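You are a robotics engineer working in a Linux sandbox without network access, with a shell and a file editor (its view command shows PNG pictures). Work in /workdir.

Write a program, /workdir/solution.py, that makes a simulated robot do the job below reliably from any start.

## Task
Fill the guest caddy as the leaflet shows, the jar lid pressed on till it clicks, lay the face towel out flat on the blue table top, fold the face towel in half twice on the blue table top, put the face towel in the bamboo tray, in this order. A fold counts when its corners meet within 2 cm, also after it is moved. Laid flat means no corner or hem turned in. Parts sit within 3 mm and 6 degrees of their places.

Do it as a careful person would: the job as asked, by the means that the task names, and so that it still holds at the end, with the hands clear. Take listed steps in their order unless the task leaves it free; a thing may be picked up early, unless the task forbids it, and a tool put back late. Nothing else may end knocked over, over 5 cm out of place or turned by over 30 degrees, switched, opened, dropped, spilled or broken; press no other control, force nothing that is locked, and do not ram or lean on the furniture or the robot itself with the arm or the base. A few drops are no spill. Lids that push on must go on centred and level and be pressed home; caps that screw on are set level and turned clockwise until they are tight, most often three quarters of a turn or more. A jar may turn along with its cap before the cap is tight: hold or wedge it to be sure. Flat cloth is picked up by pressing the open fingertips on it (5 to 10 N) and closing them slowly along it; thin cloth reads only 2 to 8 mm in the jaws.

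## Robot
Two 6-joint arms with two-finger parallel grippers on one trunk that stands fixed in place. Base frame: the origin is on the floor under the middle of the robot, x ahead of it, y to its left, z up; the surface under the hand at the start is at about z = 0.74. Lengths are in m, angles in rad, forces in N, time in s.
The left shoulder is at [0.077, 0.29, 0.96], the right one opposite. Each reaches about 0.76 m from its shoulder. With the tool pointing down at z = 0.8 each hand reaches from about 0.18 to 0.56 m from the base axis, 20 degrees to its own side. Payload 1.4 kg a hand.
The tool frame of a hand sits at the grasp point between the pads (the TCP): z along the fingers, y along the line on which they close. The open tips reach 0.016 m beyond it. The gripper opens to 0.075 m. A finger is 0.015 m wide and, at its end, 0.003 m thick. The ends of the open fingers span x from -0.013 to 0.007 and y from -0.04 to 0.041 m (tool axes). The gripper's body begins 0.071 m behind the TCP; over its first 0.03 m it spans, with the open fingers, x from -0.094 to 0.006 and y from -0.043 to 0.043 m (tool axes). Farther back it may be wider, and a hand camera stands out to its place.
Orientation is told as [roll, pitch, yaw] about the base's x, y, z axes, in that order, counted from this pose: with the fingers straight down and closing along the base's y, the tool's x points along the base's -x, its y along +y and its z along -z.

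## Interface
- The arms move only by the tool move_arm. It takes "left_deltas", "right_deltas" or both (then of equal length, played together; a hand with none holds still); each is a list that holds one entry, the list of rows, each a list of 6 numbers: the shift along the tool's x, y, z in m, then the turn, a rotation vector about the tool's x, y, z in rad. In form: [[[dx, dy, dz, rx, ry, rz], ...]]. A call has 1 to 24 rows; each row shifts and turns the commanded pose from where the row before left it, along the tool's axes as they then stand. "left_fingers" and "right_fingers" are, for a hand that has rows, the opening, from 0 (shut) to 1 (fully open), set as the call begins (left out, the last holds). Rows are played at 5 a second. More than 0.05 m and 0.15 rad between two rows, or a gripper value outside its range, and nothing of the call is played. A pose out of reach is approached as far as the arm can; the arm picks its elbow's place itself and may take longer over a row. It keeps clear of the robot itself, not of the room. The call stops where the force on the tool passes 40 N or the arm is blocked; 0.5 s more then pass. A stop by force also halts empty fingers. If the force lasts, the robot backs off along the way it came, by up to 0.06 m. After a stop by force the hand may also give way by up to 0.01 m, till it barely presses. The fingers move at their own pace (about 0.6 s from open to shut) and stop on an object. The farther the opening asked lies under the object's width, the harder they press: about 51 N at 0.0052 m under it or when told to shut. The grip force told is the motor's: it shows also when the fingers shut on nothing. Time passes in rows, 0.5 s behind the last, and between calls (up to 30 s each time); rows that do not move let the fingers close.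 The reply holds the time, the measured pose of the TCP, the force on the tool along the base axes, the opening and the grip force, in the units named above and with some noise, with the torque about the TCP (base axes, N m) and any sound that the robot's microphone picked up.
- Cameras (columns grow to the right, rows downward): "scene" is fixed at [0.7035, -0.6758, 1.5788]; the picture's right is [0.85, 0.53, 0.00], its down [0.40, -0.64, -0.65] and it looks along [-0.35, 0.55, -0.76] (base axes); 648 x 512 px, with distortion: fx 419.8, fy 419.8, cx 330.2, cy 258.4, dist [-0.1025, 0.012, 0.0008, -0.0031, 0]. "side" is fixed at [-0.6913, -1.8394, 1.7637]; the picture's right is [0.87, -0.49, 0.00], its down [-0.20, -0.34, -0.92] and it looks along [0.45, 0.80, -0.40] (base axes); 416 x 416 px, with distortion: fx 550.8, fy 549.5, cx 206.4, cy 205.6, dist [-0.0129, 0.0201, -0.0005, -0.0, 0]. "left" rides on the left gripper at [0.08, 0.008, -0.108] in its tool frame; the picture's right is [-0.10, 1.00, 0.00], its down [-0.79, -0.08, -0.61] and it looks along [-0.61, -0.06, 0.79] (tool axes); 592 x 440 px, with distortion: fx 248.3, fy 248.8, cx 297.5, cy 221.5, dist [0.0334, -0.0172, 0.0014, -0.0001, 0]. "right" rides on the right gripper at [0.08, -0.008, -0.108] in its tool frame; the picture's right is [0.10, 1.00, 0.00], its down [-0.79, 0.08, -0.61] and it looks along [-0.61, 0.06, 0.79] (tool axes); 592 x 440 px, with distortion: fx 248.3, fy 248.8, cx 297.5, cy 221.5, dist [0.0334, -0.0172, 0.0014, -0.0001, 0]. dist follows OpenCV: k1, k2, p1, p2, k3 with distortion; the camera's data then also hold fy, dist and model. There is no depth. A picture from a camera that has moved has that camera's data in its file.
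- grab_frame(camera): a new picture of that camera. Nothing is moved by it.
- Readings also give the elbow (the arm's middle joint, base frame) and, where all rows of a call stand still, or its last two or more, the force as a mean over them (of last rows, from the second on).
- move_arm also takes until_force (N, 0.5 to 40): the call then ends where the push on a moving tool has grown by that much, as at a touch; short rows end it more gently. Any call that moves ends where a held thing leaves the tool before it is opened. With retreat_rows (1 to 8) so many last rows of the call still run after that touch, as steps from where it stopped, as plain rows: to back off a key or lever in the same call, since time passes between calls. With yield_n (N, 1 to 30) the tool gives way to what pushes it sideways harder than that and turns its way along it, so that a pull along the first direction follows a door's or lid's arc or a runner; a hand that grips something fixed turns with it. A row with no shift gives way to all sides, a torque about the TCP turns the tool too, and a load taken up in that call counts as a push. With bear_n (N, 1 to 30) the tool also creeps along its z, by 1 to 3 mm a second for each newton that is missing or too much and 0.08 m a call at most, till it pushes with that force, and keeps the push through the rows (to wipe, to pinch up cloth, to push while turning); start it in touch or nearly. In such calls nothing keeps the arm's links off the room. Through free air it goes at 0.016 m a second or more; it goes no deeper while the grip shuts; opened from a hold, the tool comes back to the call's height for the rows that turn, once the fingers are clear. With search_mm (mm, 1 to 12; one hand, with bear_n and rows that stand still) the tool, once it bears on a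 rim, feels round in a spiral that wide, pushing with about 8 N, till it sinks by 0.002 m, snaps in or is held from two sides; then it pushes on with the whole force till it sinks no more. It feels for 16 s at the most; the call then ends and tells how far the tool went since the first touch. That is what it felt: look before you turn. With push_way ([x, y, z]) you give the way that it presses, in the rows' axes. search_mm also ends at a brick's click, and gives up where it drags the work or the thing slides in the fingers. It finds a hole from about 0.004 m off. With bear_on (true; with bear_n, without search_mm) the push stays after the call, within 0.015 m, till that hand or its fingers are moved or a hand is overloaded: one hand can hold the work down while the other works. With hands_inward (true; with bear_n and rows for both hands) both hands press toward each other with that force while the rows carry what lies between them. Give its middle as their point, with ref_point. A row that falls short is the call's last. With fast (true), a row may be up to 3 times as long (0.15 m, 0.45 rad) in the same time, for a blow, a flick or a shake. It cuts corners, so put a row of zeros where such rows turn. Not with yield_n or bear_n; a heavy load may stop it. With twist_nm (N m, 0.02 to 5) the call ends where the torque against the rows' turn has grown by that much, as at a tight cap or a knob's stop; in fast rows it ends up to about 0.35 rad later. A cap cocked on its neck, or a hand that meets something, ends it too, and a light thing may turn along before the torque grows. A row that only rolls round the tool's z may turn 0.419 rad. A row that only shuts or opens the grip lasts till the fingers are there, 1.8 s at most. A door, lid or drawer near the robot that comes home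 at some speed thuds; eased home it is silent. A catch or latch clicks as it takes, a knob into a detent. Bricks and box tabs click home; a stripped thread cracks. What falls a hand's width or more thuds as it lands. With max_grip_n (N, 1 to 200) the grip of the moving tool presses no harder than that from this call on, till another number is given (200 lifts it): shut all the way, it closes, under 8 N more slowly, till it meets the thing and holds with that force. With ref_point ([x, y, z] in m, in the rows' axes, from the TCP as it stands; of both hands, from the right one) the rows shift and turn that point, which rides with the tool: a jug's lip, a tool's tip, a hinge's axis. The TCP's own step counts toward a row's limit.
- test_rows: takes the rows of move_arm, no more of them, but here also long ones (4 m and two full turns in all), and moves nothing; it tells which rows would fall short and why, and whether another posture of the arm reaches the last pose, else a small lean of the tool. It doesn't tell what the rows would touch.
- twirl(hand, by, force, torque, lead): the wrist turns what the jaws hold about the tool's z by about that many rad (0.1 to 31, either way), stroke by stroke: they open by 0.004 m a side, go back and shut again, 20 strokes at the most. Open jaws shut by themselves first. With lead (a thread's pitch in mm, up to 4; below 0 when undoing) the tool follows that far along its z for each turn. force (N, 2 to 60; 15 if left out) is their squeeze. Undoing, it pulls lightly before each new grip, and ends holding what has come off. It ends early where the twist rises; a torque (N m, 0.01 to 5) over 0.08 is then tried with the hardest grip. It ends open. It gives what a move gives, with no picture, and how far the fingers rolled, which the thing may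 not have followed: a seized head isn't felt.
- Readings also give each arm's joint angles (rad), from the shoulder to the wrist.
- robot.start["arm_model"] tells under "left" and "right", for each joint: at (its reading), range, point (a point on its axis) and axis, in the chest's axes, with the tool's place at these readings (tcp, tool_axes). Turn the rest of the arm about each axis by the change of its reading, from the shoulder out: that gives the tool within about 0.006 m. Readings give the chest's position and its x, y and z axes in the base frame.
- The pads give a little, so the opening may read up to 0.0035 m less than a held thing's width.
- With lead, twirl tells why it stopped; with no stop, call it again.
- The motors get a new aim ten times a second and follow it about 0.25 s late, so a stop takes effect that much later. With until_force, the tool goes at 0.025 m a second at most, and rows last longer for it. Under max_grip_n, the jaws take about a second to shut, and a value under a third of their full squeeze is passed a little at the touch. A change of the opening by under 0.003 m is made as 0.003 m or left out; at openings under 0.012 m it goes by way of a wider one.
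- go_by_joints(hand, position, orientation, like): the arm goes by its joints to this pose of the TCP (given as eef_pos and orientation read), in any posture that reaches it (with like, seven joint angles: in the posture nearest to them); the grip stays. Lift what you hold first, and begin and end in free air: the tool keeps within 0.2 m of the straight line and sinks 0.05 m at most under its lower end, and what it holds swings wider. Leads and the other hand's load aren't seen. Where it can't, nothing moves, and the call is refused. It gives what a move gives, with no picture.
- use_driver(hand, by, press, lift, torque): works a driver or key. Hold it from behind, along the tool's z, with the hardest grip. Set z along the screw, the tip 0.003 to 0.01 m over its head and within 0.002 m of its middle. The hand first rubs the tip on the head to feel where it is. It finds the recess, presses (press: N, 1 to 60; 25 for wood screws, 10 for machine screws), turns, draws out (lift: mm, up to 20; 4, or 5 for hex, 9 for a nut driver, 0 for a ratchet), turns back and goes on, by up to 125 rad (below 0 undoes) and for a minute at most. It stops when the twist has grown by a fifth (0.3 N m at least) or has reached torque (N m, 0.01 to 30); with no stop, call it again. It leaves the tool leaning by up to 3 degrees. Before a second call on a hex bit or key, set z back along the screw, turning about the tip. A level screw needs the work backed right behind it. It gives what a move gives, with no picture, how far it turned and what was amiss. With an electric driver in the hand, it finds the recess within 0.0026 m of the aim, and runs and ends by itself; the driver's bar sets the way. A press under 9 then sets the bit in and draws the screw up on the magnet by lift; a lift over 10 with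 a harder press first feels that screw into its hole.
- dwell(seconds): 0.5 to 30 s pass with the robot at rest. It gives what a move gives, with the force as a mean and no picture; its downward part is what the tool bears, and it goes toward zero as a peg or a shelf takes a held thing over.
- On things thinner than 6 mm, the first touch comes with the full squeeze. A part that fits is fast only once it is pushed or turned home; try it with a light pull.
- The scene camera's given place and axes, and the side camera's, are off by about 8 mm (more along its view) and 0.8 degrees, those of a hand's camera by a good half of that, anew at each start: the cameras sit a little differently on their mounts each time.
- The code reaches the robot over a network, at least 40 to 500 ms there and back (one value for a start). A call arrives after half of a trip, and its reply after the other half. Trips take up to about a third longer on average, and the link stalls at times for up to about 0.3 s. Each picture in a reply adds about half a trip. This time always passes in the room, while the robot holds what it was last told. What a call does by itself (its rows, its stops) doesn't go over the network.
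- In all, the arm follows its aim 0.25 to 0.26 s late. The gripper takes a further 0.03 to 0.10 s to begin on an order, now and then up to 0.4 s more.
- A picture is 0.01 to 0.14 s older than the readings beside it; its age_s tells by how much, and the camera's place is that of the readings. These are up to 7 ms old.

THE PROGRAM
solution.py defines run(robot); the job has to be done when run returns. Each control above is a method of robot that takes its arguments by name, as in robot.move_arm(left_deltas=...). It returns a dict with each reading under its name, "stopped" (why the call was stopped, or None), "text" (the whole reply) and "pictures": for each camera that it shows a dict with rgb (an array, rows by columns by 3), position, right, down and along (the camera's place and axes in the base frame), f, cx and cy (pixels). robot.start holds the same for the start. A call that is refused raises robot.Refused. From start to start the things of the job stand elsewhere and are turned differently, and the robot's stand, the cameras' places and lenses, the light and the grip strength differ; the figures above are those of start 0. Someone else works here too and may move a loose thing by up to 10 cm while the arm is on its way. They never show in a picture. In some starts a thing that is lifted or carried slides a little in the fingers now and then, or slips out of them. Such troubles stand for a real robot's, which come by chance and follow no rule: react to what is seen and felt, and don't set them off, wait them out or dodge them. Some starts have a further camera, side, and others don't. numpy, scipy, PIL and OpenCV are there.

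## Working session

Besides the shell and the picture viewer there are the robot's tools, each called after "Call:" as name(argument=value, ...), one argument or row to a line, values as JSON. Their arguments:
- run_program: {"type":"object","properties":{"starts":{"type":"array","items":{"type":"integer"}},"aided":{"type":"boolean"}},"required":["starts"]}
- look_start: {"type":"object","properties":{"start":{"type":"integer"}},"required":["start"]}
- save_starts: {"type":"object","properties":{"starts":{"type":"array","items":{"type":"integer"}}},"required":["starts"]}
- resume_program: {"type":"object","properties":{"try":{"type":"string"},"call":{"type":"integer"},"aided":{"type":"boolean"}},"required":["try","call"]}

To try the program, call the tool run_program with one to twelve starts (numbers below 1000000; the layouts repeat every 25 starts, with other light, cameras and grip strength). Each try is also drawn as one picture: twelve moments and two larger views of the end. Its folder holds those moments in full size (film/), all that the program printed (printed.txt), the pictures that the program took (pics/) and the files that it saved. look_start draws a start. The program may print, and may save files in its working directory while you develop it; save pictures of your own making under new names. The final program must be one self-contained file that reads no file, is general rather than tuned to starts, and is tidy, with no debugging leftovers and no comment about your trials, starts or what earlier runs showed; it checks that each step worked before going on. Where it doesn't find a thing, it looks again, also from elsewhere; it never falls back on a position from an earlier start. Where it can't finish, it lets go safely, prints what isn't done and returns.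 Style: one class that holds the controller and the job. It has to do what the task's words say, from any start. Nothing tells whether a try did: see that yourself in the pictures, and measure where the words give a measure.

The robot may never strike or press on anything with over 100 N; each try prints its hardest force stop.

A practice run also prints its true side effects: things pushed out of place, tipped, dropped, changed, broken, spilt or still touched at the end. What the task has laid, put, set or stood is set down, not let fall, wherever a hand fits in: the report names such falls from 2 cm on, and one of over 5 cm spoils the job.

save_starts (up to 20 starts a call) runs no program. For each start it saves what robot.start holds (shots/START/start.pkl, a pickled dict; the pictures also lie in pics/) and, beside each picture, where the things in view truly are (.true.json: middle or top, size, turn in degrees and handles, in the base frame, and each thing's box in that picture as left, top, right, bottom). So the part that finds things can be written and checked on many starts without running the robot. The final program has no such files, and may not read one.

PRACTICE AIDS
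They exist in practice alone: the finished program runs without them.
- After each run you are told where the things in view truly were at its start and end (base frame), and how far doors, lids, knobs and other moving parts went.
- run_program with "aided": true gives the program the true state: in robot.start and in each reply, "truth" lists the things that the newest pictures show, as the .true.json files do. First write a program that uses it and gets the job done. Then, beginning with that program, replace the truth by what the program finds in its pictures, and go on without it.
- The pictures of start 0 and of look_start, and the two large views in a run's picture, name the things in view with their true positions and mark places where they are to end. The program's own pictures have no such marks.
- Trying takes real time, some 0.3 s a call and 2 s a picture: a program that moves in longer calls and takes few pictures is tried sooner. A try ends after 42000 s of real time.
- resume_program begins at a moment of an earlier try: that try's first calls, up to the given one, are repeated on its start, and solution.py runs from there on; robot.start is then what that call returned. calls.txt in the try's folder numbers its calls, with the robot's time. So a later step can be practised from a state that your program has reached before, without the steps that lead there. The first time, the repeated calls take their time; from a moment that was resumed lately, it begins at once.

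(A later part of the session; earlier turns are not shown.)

View /workdir/view/a.png

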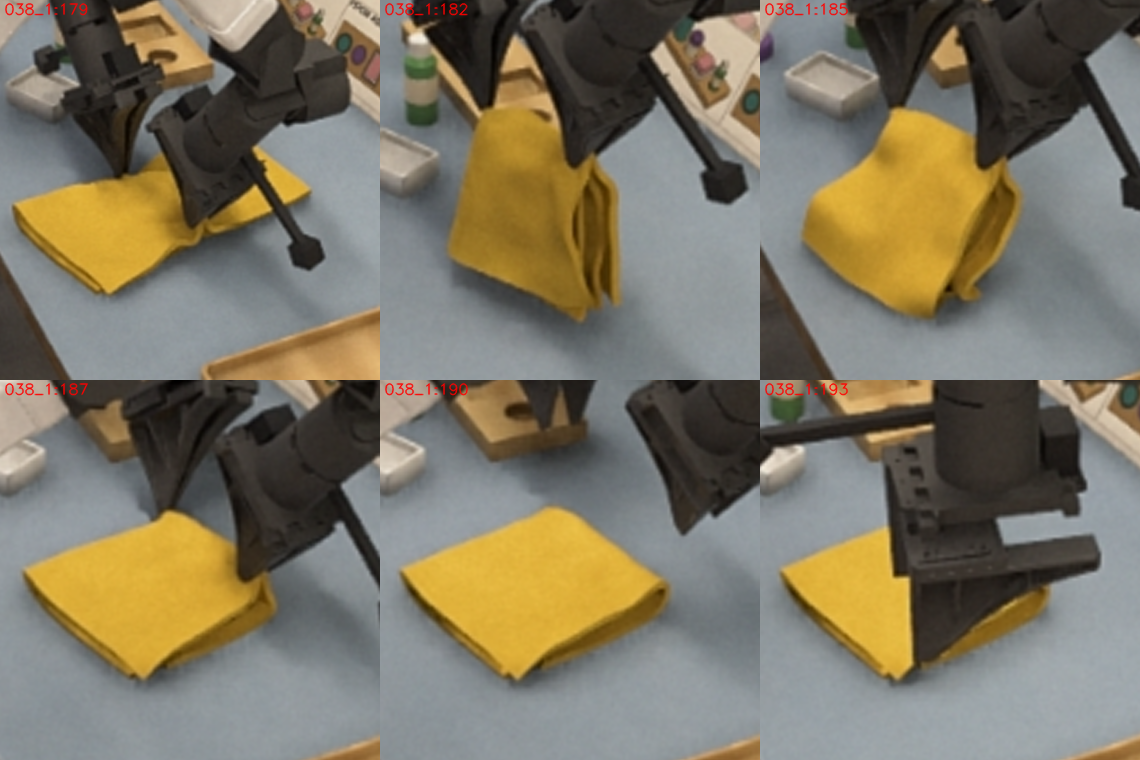

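```bash
cd /workdir; cat >> dev/xr.py <<'EOF'
def layers(J, tag, way):
    """corner offsets along way (longer = more) and across, from the mean"""
    c = tw(J); d = c[:, :2] - c[:, :2].mean(0)
    log(tag, 'LAYERS along', im(d @ way), 'across', im(d @ turned_left(way)), 'z', im(c[:, 2] - TABLE), 'wide', im(norm(d[:, None] - d).max()))
def transferA(J, crease, way, stages, press=5.0, roll=0.6, low=0.025, length=0.13, drag=0.02, margin=0.035, side=0.0, rel_open=0.03):
    hand = 'right'; J.park('left')
    yaw, sg = scoop(J, hand, crease, way, stages, press=press); snap(J, 'pinched'); layers(J, 'gripped', way); J.look(hand)
    tip = J.tip(hand); r0 = stages[-1][1]
    def P(xy, z, y, r): return tip_at(xy, TABLE + z, tool_axes(y, 0.0, sg * r))
    J.go(hand, P(tip[:2] + 0.015 * way, 0.06, yaw, r0), P(tip[:2] + 0.06 * way, 0.13, yaw, 0.4), P(tip[:2] + 0.08 * way, 0.19, yaw, 0.3), step=0.015); snap(J, 'hang')
    fw = yawed(side)[:2, 0]; y2 = yaw + wrap(side - heading(way)); end = J.things['tray'].p[:2] - (0.1 - margin) * fw
    J.go(hand, P(end + (length + drag) * fw, 0.19, y2, 0.3), step=0.02, rest=2); snap(J, 'over')
    J.go(hand, *[P(end + f * fw, z + .005, y2, r) for f, z, r in ((length + drag - .01, length + .005, .3), (length - .025, length - .035, .4), (.05, .045, roll), (.02, low + .01, roll), (0, low, roll))], step=0.012); snap(J, 'laid'); layers(J, 'held', fw)
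    J.grip({hand: rel_open}, rows=2); p, ax = J.pose(hand)
    J.go(hand, (p + at(-0.015 * fw, 0.02), ax), (p + at(-0.03 * fw, 0.06), ax), step=0.01); snap(J, 'free'); layers(J, 'TRAY', fw)
EOF
cat > dev/x12.py <<'EOF'
def main(robot):
    J = resumed(robot); rel(J, 'half'); way = np.array([1.0, 0.0])
    if 'twist' in ARGS:
        q = strip_truth(J); twist(J, 'right', q.mean(0), np.array([0.43, -0.12]), **ARGS['twist']); J.park('right'); J.look('right')
    if 'fold' in ARGS:
        q = strip_truth(J); way = unit(q[3] - q[0]); foldB(J, q, 0.0, -1, **ARGS['fold']); layers(J, 'QUARTER', way)
        J.park(*HANDS); J.look('right')
    if 'move' in ARGS:
        t = tw(J); c = np.array(J.robot.thing('face towel')['centre'][:2]); box = np.array(J.robot.thing('face towel')['corners'])[:, :2]; log('box', im(box))
        way = np.array(ARGS.get('way', way)); near = box[np.argsort(box @ way)[:2]]
        transferA(J, near.mean(0), way, **ARGS['move']); J.park('right'); snap(J, 'end')
run = tapped(main)
EOF
python dev/rs.py 024_start1 157 x12.py "ARGS=dict(twist=dict(angle=1.85),fold=dict(opening=.042,press=8,inset=.024,pitch=.62,roll=.75,low=.025,length=.13,bias=.007),move=dict(stages=[(.05,.5,-.006),(0,.5,.012,.012)],side=0.0))"
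```

```text
(no output)
```

Call:
resume_program(
  try="024_start1",
  call=157,
  aided=true,
)

```text
start 1: the program ran to its end; ended at 348 s after 53 calls; force stops 0; side effects: none; picture: runs/039_start1/film.png
truly, at the start (base frame, m): tooth mug middle [0.414, 0.314, 0.782], turned -97.0 degrees; balm jar middle [0.301, 0.327, 0.767], turned -106.0 degrees; soap dish middle [0.385, 0.088, 0.753], turned -152.0 degrees; lotion bottle middle [0.445, 0.168, 0.784], turned -90.0 degrees; guest soap middle [0.39, 0.394, 0.751], turned -112.0 degrees; jar lid middle [0.341, 0.194, 0.747], turned -49.0 degrees; face towel middle [0.511, -0.2, 0.762], its own corners [[0.58, -0.107, 0.743], [0.553, -0.245, 0.743], [0.546, -0.296, 0.744], [0.394, -0.121, 0.749]], 31% lying open; blue table top top [0.63, -0.12, 0.74], turned -90.0 degrees; bamboo tray top [0.455, -0.47, 0.745], turned -90.0 degrees; guest caddy middle [0.53, 0.19, 0.751], turned -90.0 degrees; bamboo tray middle [0.455, -0.47, 0.751], turned -90.0 degrees
truly, at the end (base frame, m): tooth mug middle [0.414, 0.314, 0.782], turned -97.0 degrees; balm jar middle [0.301, 0.327, 0.767], turned -106.0 degrees; soap dish middle [0.385, 0.088, 0.753], turned -152.0 degrees; guest soap middle [0.39, 0.394, 0.751], turned -112.0 degrees; jar lid middle [0.341, 0.194, 0.747], turned -49.0 degrees; face towel middle [0.432, -0.148, 0.755], its own corners [[0.45, -0.041, 0.743], [0.48, -0.044, 0.743], [0.494, -0.109, 0.743], [0.389, -0.215, 0.748]], 34% lying open; blue table top top [0.63, -0.12, 0.74], turned -90.0 degrees; bamboo tray top [0.455, -0.47, 0.745], turned -90.0 degrees; bamboo tray middle [0.455, -0.47, 0.751], turned -90.0 degrees; guest caddy middle [0.53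, 0.19, 0.751], turned -90.0 degrees
e({hand: poses}, fingers=fingers, **options)
           ~~~~~~~~~^^^^^^^^^^^^^^^^^^^^^^^^^^^^^^^^^^^^^^^^^^^
  File "solution.py", line 1093, in move
    routes, aims = self.routes(paths, step), {}
                   ~~~~~~~~~~~^^^^^^^^^^^^^
  File "solution.py", line 1086, in routes
    return {hand: self.route(hand, poses, counts) for hand, poses in paths.items()}
                  ~~~~~~~~~~^^^^^^^^^^^^^^^^^^^^^
  File "solution.py", line 1069, in route
    raise Trouble(f"the {hand} hand cannot reach {np.round(p, 3)}")
<run_path>.Trouble: the right hand cannot reach [ 0.362 -0.471  0.802]
```

```bash
cd /workdir; cut -c1-200 runs/039_start1/log.txt | grep -v -E "settle|go press|^ " | tail -32; dev/snaps.sh 039_1 '' 5 270
```

```text
[158 0] half [[491, 2, 749], [488, -294, 743], [477, -298, 743], [485, 0, 744]] open 0.51 near [6, 12, 12, 6] wide 300 [74.9, 19.5] []
[163 274] laid [[284, -53, 749], [573, -53, 743], [577, -66, 743], [286, -58, 743]] open 0.49 near [5, 14, 14, 5] wide 293 [74.9, 69.8] [[426, -126, 749]]
[163 274] [ 2.7 -0.4  5. ] 1.8167867409910792
[165 276] free [[282, -54, 749], [574, -53, 743], [577, -66, 743], [284, -59, 743]] open 0.51 near [5, 13, 13, 5] wide 295 [74.9, 69.8] []
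[168 280] strip [[283, -56], [282, -196], [574, -199], [575, -60]]
[177 295] down {'left': [1, -2, 4], 'right': [0, -1, 5]}
[178 298] grip [(0.0043, 49.0), (0.0039, 51.8)]
[179 298] pinched [[311, -48, 749], [551, -51, 743], [567, -64, 748], [310, -51, 744]] open 0.44 near [3, 21, 21, 3] wide 257 [4.3, 3.9] [[440, -89, 749], [438, -173, 749]]
[182 303] hang [[417, -54, 764], [429, -59, 777], [487, -96, 743], [372, -152, 747]] open 0.18 near [13, 13, 69, 108] wide 128 [3.9, 3.9] []
[185 308] landing [[504, -51, 743], [527, -56, 743], [502, -106, 743], [432, -215, 749]] open 0.25 near [24, 24, 55, 130] wide 185 [3.9, 3.5] []
[187 311] laid [[446, -47, 743], [472, -47, 748], [493, -110, 743], [381, -220, 748]] open 0.32 near [26, 26, 66, 157] wide 195 [3.5, 3.5] [[358, -87, 765], [353, -172, 762]]
[187 311] {'left': [0.54, -0.59, -0.59], 'right': [0.54, 0.58, -0.61]}
[188 313] grip [(0.0296, 0.1), (0.0296, 0.0)]
[190 315] free [[447, -46, 743], [473, -47, 745], [494, -110, 743], [381, -219, 748]] open 0.34 near [26, 26, 66, 157] wide 195 [29.6, 29.6] []
[191 315] QUARTER LAYERS along [-2, 24, 45, -67] across [59, 59, -4, -114] z [3, 5, 3, 8] wide 195
[194 321] box [[337, -52], [405, -269], [487, -207], [473, -47]]
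[198 329] down low tip [-4, 9] jaws 49.1 F [-3.0, -1.0, 15.0]
[199 331] stage low tip [11, 12] jaws 0.0 F [-2.0, -2.0, 3.0]
[200 331] pinched [[450, -41, 743], [480, -44, 743], [494, -109, 743], [389, -215, 748]] open 0.33 near [30, 30, 66, 149] wide 194 [74.5, 0.0] [[382, -160, 752]]
[201 331] gripped LAYERS along [-4, 26, 41, -63] across [61, 59, -6, -113] z [3, 3, 3, 8] wide 194
[204 336] hang [[450, -41, 743], [480, -44, 743], [494, -109, 743], [389, -215, 748]] open 0.34 near [30, 30, 66, 149] wide 194 [74.5, 0.0] []
[206 341] over [[450, -41, 743], [480, -44, 743], [494, -109, 743], [389, -215, 748]] open 0.34 near [30, 30, 66, 149] wide 194 [74.5, 0.0] []
[208 346] laid [[450, -41, 743], [480, -44, 743], [494, -109, 743], [389, -215, 748]] open 0.34 near [30, 30, 66, 149] wide 194 [74.5, 0.0] [[385, -472, 769]]
[209 346] held LAYERS along [-3, 27, 41, -64] across [61, 58, -7, -113] z [3, 3, 3, 8] wide 194
[210 348] grip [(0.03, 0.2)]
[210 348] TROUBLE in go the right hand cannot reach [ 0.362 -0.471  0.802]
[210 348] Traceback (most recent call last):
<run_path>.Trouble: the right hand cannot reach [ 0.362 -0.471  0.802]
```

```bash
cd /workdir && ls && wc -l src/*.py dev/xr.py dev/xw.py dev/x12.py dev/x6.py dev/x5.py && cat dev/build.sh && cat dev/rs.py
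```

```text
__pycache__
dev
pics
runs
shots
solution.py
src
start0
view
    26 src/00_head.py
   125 src/10_geom.py
    78 src/20_shapes.py
   287 src/30_vision.py
   183 src/35_cloth.py
   123 src/37_body.py
   201 src/50_core.py
   109 src/55_move.py
   114 src/57_plan.py
    75 src/60_find.py
   132 src/65_parts.py
   288 src/70_towel.py
   183 dev/xr.py
    49 dev/xw.py
    12 dev/x12.py
     9 dev/x6.py
     8 dev/x5.py
  2002 total
#!/bin/bash
# usage: build.sh [experiment files...]; with none: the clean solution
cd /workdir
if [ $# -eq 0 ]; then cat src/*.py > solution.py; else cat src/*.py dev/harness.py "$@" > solution.py; fi
python -m py_compile solution.py && wc -l solution.py
# rs.py RUN CALL exp.py 'VAR=...' : builds solution.py that goes on from the state saved just before look CALL+1
from lib import *
import base64,zlib
r,n,exp=sys.argv[1:4]; n=int(n); D=pickle.load(open(f'/workdir/runs/{r}/log.pkl','rb')); S=states(r)
st=pickle.loads(S[n+1]); st['arms']=D.get('arms') or GuestCaddyJob(Fake(D['start'])).arms
src=''.join(open(f).read() for f in sorted(glob.glob('/workdir/src/*.py'))+['/workdir/dev/'+x for x in ('harness.py','spy.py','xw.py','xr.py')])
src+=f'''
import base64, zlib
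{sys.argv[4] if len(sys.argv)>4 else ''}
def resumed(robot):
    J = GuestCaddyJob.__new__(GuestCaddyJob); vars(J).update(pickle.loads(zlib.decompress(base64.b64decode({base64.b64encode(zlib.compress(pickle.dumps(st)))!r}))))
    J.robot = robot; _T[1] = {n}; robot.calls += [('none', {{}}, {{}})] * {n}; EXTRA.update(arms=J.arms); return J
'''+open('/workdir/dev/'+exp).read()
compile(src,'x','exec'); open('/workdir/solution.py','w').write(src)
```

```bash
cd /workdir && cat src/70_towel.py
```

```text
    # ------------------------------------------------------------------------ handling cloth

    def see_towel(self, points=None):
        """The towel's whole outline, from as many places as that takes."""
        points = self.cloth.points[::20] if points is None else points
        views, cloth = [], None
        for hand in ("right", "left") * 3:
            wider = points + 0.02 * unit(points - points.mean(0))
            self.park(OTHER[hand])
            self.travel({hand: self.vantage(hand, np.insert(wider, 2, TABLE, 1))}, OPENING)
            views.append(self.look(hand))
            cloth = cloth_outline(views)
            if cloth is None:
                points = self.towel_place()
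            elif cloth.seen.mean() < 0.985:
                points = cloth.points[~cloth.seen][::5]
            elif len(views) < 2:
                points = cloth.points[::20]
            else:
                break
        if cloth is None:
            raise Trouble("cannot find the towel")
        self.cloth = cloth
        return cloth

    def towel_place(self):
        """Corners of the freest square for the flat towel: near left, near right, far right and
        far left."""
        solids, best = self.solids(), (-np.inf, None)
        columns = [Record(**{**vars(box), "half": box.half + 0.1 * UP}) for box in solids]
        square = TOWEL / 2 * np.array([[-1, 1], [-1, -1], [1, -1], [1, 1]])
        sheet = block(square[1:3, 0] + [0.0, DRAG / 2], square[2:, 1], (0.0, 0.0), 0.02)
        shoulders = np.array([self.arms[hand].points[0, :2] for hand in HANDS + HANDS[::-1]])
        front = max(self.table_front + 0.01, STAND.half[0] + 0.03)
        wanted = [0.025 if box is self.leaflet else 0.02 + 1.3 * box.half[2] for box in solids]
        for x, y, yaw in product(front + np.arange(0.15, 0.21, 0.005), np.arange(-0.3, 0.15, 0.007),
                                 (0.0, -0.1, 0.1, -0.2)):
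            corners = square @ yawed(yaw)[:2, :2].T + [x, y]
            far = norm(corners - shoulders).max()
            value = min(corners[:, 0].min() - front, 0.022) - 0.4 * max(far - 0.62, 0.0) \
                - 0.01 * far - 0.04 * abs(yaw)
            if value > best[0]:
                room = gaps(sheet @ yawed(yaw).T + [x, y, CLOTH], columns)
                value -= (0.4 * np.maximum(wanted - room, 0) + 2 * np.maximum(0.008 - room, 0)).sum()
                best = max(best, (value, corners), key=lambda option: option[0])
        return best[1]

    def spot(self, hand, corner, tip, yaw, opening=PINCH):
        """The fingers' ends at a place by a corner, the hand as upright as it can be; or None."""
        facing = self.bearing(hand, tip)
        yaw = facing + wrap(yaw - facing)
        for pitch in sorted(PITCHES, key=abs):
            if self.room(hand, tip_at(tip, tip[2], tool_axes(yaw, pitch)), opening, 0.04,
                         self.solids()) > 0.006:
                return Record(corner=Record(**vars(corner)), tip=tip, yaw=yaw, pitch=pitch,
                              cost=abs(pitch) + 0.1 * abs(yaw - facing))
        return None

    def take_spot(self, hand, corner, twist):
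        inset = INSET + 0.005 * np.cos(2 * twist)
        return self.spot(hand, corner, at(corner.xy + inset * corner.inward, CLOTH),
                         heading(corner.inward) + SIDE[hand] * twist)

    def put_spot(self, hand, corner, twist):
        """Where a hand that took a corner with this twist has it just above its place."""
        yaw = heading(corner.inward) + SIDE[hand] * twist
        shutting = yawed(yaw)[:2, 1]
        bite = 1.4 * BITE * (shutting @ corner.inward) * shutting
        return self.spot(hand, corner, at(corner.xy + (INSET + 0.003) * corner.inward + bite,
                                          TABLE + 0.015), yaw, 0.025)

    def pair(self, options):
        """The cheapest of each hand's options that keep the arms apart on their way; or None."""
        shares = np.linspace(0.0, 1.0, 4)
        for plan in sorted((dict(zip(options, choice)) for choice in product(*options.values())),
                           key=plan_cost):
            takes, puts = ([getattr(plan[hand], end) for hand in HANDS] for end in ("take", "put"))
            lines = swung([spot.tip for spot in takes], [spot.tip for spot in puts], shares)
            if all(self.apart({hand: tip_at(line[i], CLOTH, tool_axes(*attitude(take, put, share)))
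                               for hand, line, take, put in zip(HANDS, lines, takes, puts)},
                              PINCH) > 0.004 for i, share in enumerate(shares)):
                return plan
        return None

    def sight(self, spots):
        """Looks at the spots' corners from just above, and moves the spots along with them."""
        for _ in range(2):
            self.travel({hand: self.aloft(
                hand, [at(spot.corner.xy + INSET * spot.corner.inward, CLOTH + 0.05)],
                [(spot.yaw, spot.pitch)])[0] for hand, spot in spots.items()}, PINCH)
            shifts = []
            for hand, spot in spots.items():
                shifts.append(near_corner(self.look(hand), spot.corner) - spot.corner.xy)
                spot.tip, spot.corner.xy = spot.tip + at(shifts[-1], 0.0), spot.corner.xy + shifts[-1]
            if norm(np.array(shifts)).max() < 0.015:
                break

    def pinch(self, spots):
        """Presses the open fingers on the cloth and shuts them; after a miss, farther in."""
        for _ in range(3):
            self.sight(spots)
            poses = {hand: tip_at(spot.tip, CLOTH, tool_axes(spot.yaw, spot.pitch))
                     for hand, spot in spots.items()}
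            self.move({hand: [raised(pose, 0.04)] for hand, pose in poses.items()}, step=0.02)
            stop = self.move({hand: [pose] for hand, pose in poses.items()}, step=0.01, press=6.0,
                             rest=1)
            if stop:
                raise Trouble(stop)
            self.grip(dict.fromkeys(spots, 0.0), max_grip_n=50.0)
            self.move({hand: [raised(pose, 0.015)] for hand, pose in poses.items()}, step=0.01)
            spots = {hand: spot for hand, spot in spots.items() if not self.holds_cloth(hand)}
            if not spots:
                return
            self.withdraw(spots)
            for spot in spots.values():
                spot.tip = spot.tip + at(0.005 * spot.corner.inward, 0.0)
        raise Trouble("missed the towel")

    def holds_cloth(self, hand):
        return 0.0017 < self.reading[hand + "_opening"] < 0.02

    def aloft(self, hand, tips, attitudes):
        """Poses with the fingers' ends at the tips, leaning where the arm needs it."""
        def pose(i, lean):
            across = turned_left(unit(tips[i][:2] - self.arms[hand].points[0, :2]))
            return tip_at(tips[i], tips[i][2], rot(-lean * at(across, 0.0)) @ tool_axes(*attitudes[i]))

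        def least_lean(i):
            leans = sorted(np.arange(-0.6, 1.5, 0.1), key=abs)
            for solids in (self.solids(), []):
                for lean in leans:
                    if self.room(hand, pose(i, lean), 0.01, 0.0, solids) > 0.005:
                        return lean
            return 0.0

        leans = np.array([least_lean(i) for i in range(len(tips))])
        slope = 0.1 * np.abs(np.arange(len(tips))[:, None] - np.arange(len(tips)))
        leans = np.maximum((leans - slope).max(1), 0.0) + np.minimum((leans + slope).min(1), 0.0)
        return [pose(i, lean) for i, lean in enumerate(leans)]

    def carry(self, lines, firsts, lasts, step=0.02, **options):
        """Takes the fingers' ends along lines of as many points, in step with each other, while
        each hand turns from the attitude of one spot to that of another."""
        lines = {hand: np.array([self.tip(hand), *line]) for hand, line in lines.items()}
        run = np.cumsum([0.0, *np.max([norm(np.diff(line, axis=0)) for line in lines.values()], 0)])
        where = np.linspace(0.0, run[-1], int(run[-1] / step) + 2)[1:]
        stop = self.move({hand: self.aloft(
            hand, np.column_stack([np.interp(where, run, values) for values in line.T]),
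            [attitude(firsts[hand], lasts[hand], share) for share in where / run[-1]])
            for hand, line in lines.items()}, step=0.07, **options)
        if stop:
            raise Trouble(stop)

    def tip(self, hand):
        p, axes = self.pose(hand)
        return p + axes @ TIP

    def let_slip(self, spots, sweep=0.018):
        """Opens the fingers a little and draws them off over the cloth's edge."""
        lines = {}
        for hand, spot in spots.items():
            shutting = yawed(spot.yaw)[:, 1]
            outward = -1.4 * sweep * shutting * (shutting[:2] @ spot.corner.inward)
            lines[hand] = [spot.tip + 0.45 * outward + 0.001 * UP, spot.tip + outward + 0.01 * UP,
                           spot.tip + outward + 0.05 * UP]
        self.grip(dict.fromkeys(spots, 0.03), rows=1)
        self.carry(lines, spots, spots, 0.007)

    def draw_out(self, tops, puts, ahead, lengths, drag, step=0.02):
        """Lowers cloth that hangs by these lengths till it touches, and lays it back to the puts."""
        def line(put, length):
            steps = [(length + drag, length + 0.03), (length + drag, length - 0.005),
                     (length - 0.025, length - 0.04), (0.05, 0.04), (0.02, 0.02), (0.0, 0.015)]
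            return [put.tip + at(far * ahead, height - 0.015) for far, height in steps]

        self.carry({hand: line(put, lengths[hand]) for hand, put in puts.items()}, tops, puts, step)
        self.let_slip(puts)

    def withdraw(self, hands):
        """Opens the fingers and lifts the hands clear of the cloth."""
        self.grip(dict.fromkeys(hands, PINCH), rows=2)
        self.move({hand: [self.lifted(hand, self.pose(hand), 0.84)] for hand in hands}, step=0.02)

    # ------------------------------------------------------------------------ the towel's steps

    def plan_lay(self, hem, square):
        """How the hands take a hem and lay it along the near side of the square; or None."""
        plans = []
        for flip in (1, -1):
            options = {hand: [] for hand in HANDS}
            for hand, end, goal in zip(HANDS, hem.ends[::flip], corners_of(square)):
                for twist, cost in TWISTS.items():
                    take = self.take_spot(hand, end, twist)
                    put = take and self.put_spot(hand, goal, twist)
                    if put:
                        options[hand].append(Record(
                            take=take, put=put, cost=cost + take.cost + put.cost + 0.3 * (flip < 0)))
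            plans.append(self.pair(options))
        return min(filter(None, plans), key=plan_cost, default=None)

    def best_lay(self, cloth, square):
        best = (np.inf, None)
        for hem in hems(cloth)[:8]:
            plan = hem.doubt < best[0] - 0.3 and self.plan_lay(hem, square)
            if plan and hem.doubt + 0.4 * plan_cost(plan) < best[0]:
                best = hem.doubt + 0.4 * plan_cost(plan), plan
        return best[1]

    def lay(self, plan, square, drag=DRAG):
        """Lifts the towel by a hem till it hangs, and draws it out on the table towards the robot."""
        takes, puts = ({hand: getattr(plan[hand], end) for hand in HANDS} for end in ("take", "put"))
        ahead = unit(square[3] - square[0])
        lengths = {hand: (square[3] - puts[hand].tip[:2]) @ ahead for hand in HANDS}

        def over(hand, far, height):
            return at(puts[hand].tip[:2] + far * ahead, TABLE + height)

        self.pinch(takes)
        lines = swung([self.tip(hand) for hand in HANDS], [over(hand, 0.12, 0.0) for hand in HANDS],
                      (0.0, 0.3, 0.65, 1.0))
        tops = {hand: Record(yaw=(self.bearing(hand, over(hand, 0.3, 0.0)) + 2 * puts[hand].yaw) / 3,
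                             pitch=0.0) for hand in HANDS}
        self.carry({hand: [*map(at, line, TABLE + np.array([0.06, 0.11, 0.15, 0.19])),
                           over(hand, 0.2, 0.33), over(hand, lengths[hand] + drag, 0.32)]
                    for hand, line in zip(HANDS, lines)}, takes, tops, 0.025, rest=3)
        self.draw_out(tops, puts, ahead, lengths, drag)

    def fold(self, takes, puts, height, sweep=0.01):
        """Takes an edge over to the opposite one, which is sighted just before they meet."""
        self.pinch(takes)
        self.carry({hand: arc(self.tip(hand), put.tip + 0.015 * (UP + unit(self.tip(hand) - put.tip)),
                              height)[1:] for hand, put in puts.items()}, takes, puts, 0.018)
        for hand, put in puts.items():
            put.tip = put.tip + at(near_corner(self.look(hand), put.corner) - put.corner.xy, 0.0)
        self.carry({hand: [put.tip] for hand, put in puts.items()}, puts, puts, 0.008)
        self.let_slip(puts, sweep)

    def fold_away(self, square, short=0.03, sweep=0.01):
        """The first fold: both hands take the near hem to the far one."""
        corners, takes, puts = corners_of(square), {}, {}
        for hand, near, far in zip(HANDS, corners[:2], corners[:1:-1]):
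            takes[hand] = next(filter(None, (self.take_spot(hand, near, twist)
                                             for twist in (-0.8, -0.6, -0.4, -0.2, 0.8))), None)
            if takes[hand] is None:
                raise Trouble("no way to take the towel's near corners")
            ahead, facing = unit(far.xy - near.xy), self.bearing(hand, far.xy)
            yaw = heading(ahead) - SIDE[hand] * np.pi / 2
            puts[hand] = Record(corner=far, yaw=np.clip(yaw, facing - 1.8, facing + 1.8), pitch=0.0,
                                tip=at(far.xy + INSET * far.inward - short * ahead, TABLE + 0.02))
        self.fold(takes, puts, 0.1, sweep)

    def edge_spot(self, corner, along, far):
        """Where the right hand shuts across the edge that leads this way from a corner."""
        across = unit(corner.inward - (corner.inward @ along) * along)
        tip = at(corner.xy + far * along + 0.012 * across, CLOTH)
        spots = [self.spot("right", corner, tip, heading(-along) + turn)
                 for turn in (0.0, 0.2, -0.2, 0.4, -0.4, np.pi)]
        if not any(spots):
            raise Trouble("no way to take the towel's edge")
        return next(filter(None, spots))

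    def fold_across(self, half, far=0.06):
        """The second fold: the right hand takes the left side to the right one."""
        corners = corners_of(half)
        take = self.edge_spot(corners[3], unit(half[0] - half[3]), far)
        along, across = unit(half[1] - half[2]), unit(half[3] - half[2])
        put = Record(corner=corners[2], yaw=heading(-along), pitch=0.0,
                     tip=at(half[2] + far * along + (0.012 + BITE) * across, TABLE + 0.028))
        self.park("left")
        self.fold({"right": take}, {"right": put}, 0.115)

    def move_to_tray(self, quarter, far=0.06):
        """Lifts the folded towel by its open side and draws it out in the tray."""
        along, tray = unit(quarter[1] - quarter[2]), self.things["tray"]
        take = self.edge_spot(corners_of(quarter)[2], along, far)
        axes = yawed(wrap(heading(tray.axes[:, 0]), np.pi / 2))[:2, :2]
        corner = Record(xy=tray.p[:2] + axes @ [0.075, -0.075], inward=axes @ [-0.7, 0.7])
        put = Record(corner=corner, yaw=take.yaw + wrap(heading(axes[:, 0]) - heading(-along)),
                     pitch=0.0, tip=at(corner.xy + axes @ [-far, 0.012 + BITE], TABLE + 0.03))
        self.park("left")
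        self.pinch({"right": take})
        tip, length = self.tip("right"), 0.125
        self.carry({"right": [at(tip[:2] + 0.05 * axes[:, 1], TABLE + 0.1),
                              at(tip[:2] + 0.08 * axes[:, 1], TABLE + 0.19),
                              at(put.tip[:2] + length * axes[:, 1], TABLE + 0.19)]},
                   {"right": take}, {"right": put}, 0.02, rest=3)
        self.draw_out({"right": put}, {"right": put}, axes[:, 1], {"right": length}, 0.005, 0.015)
```

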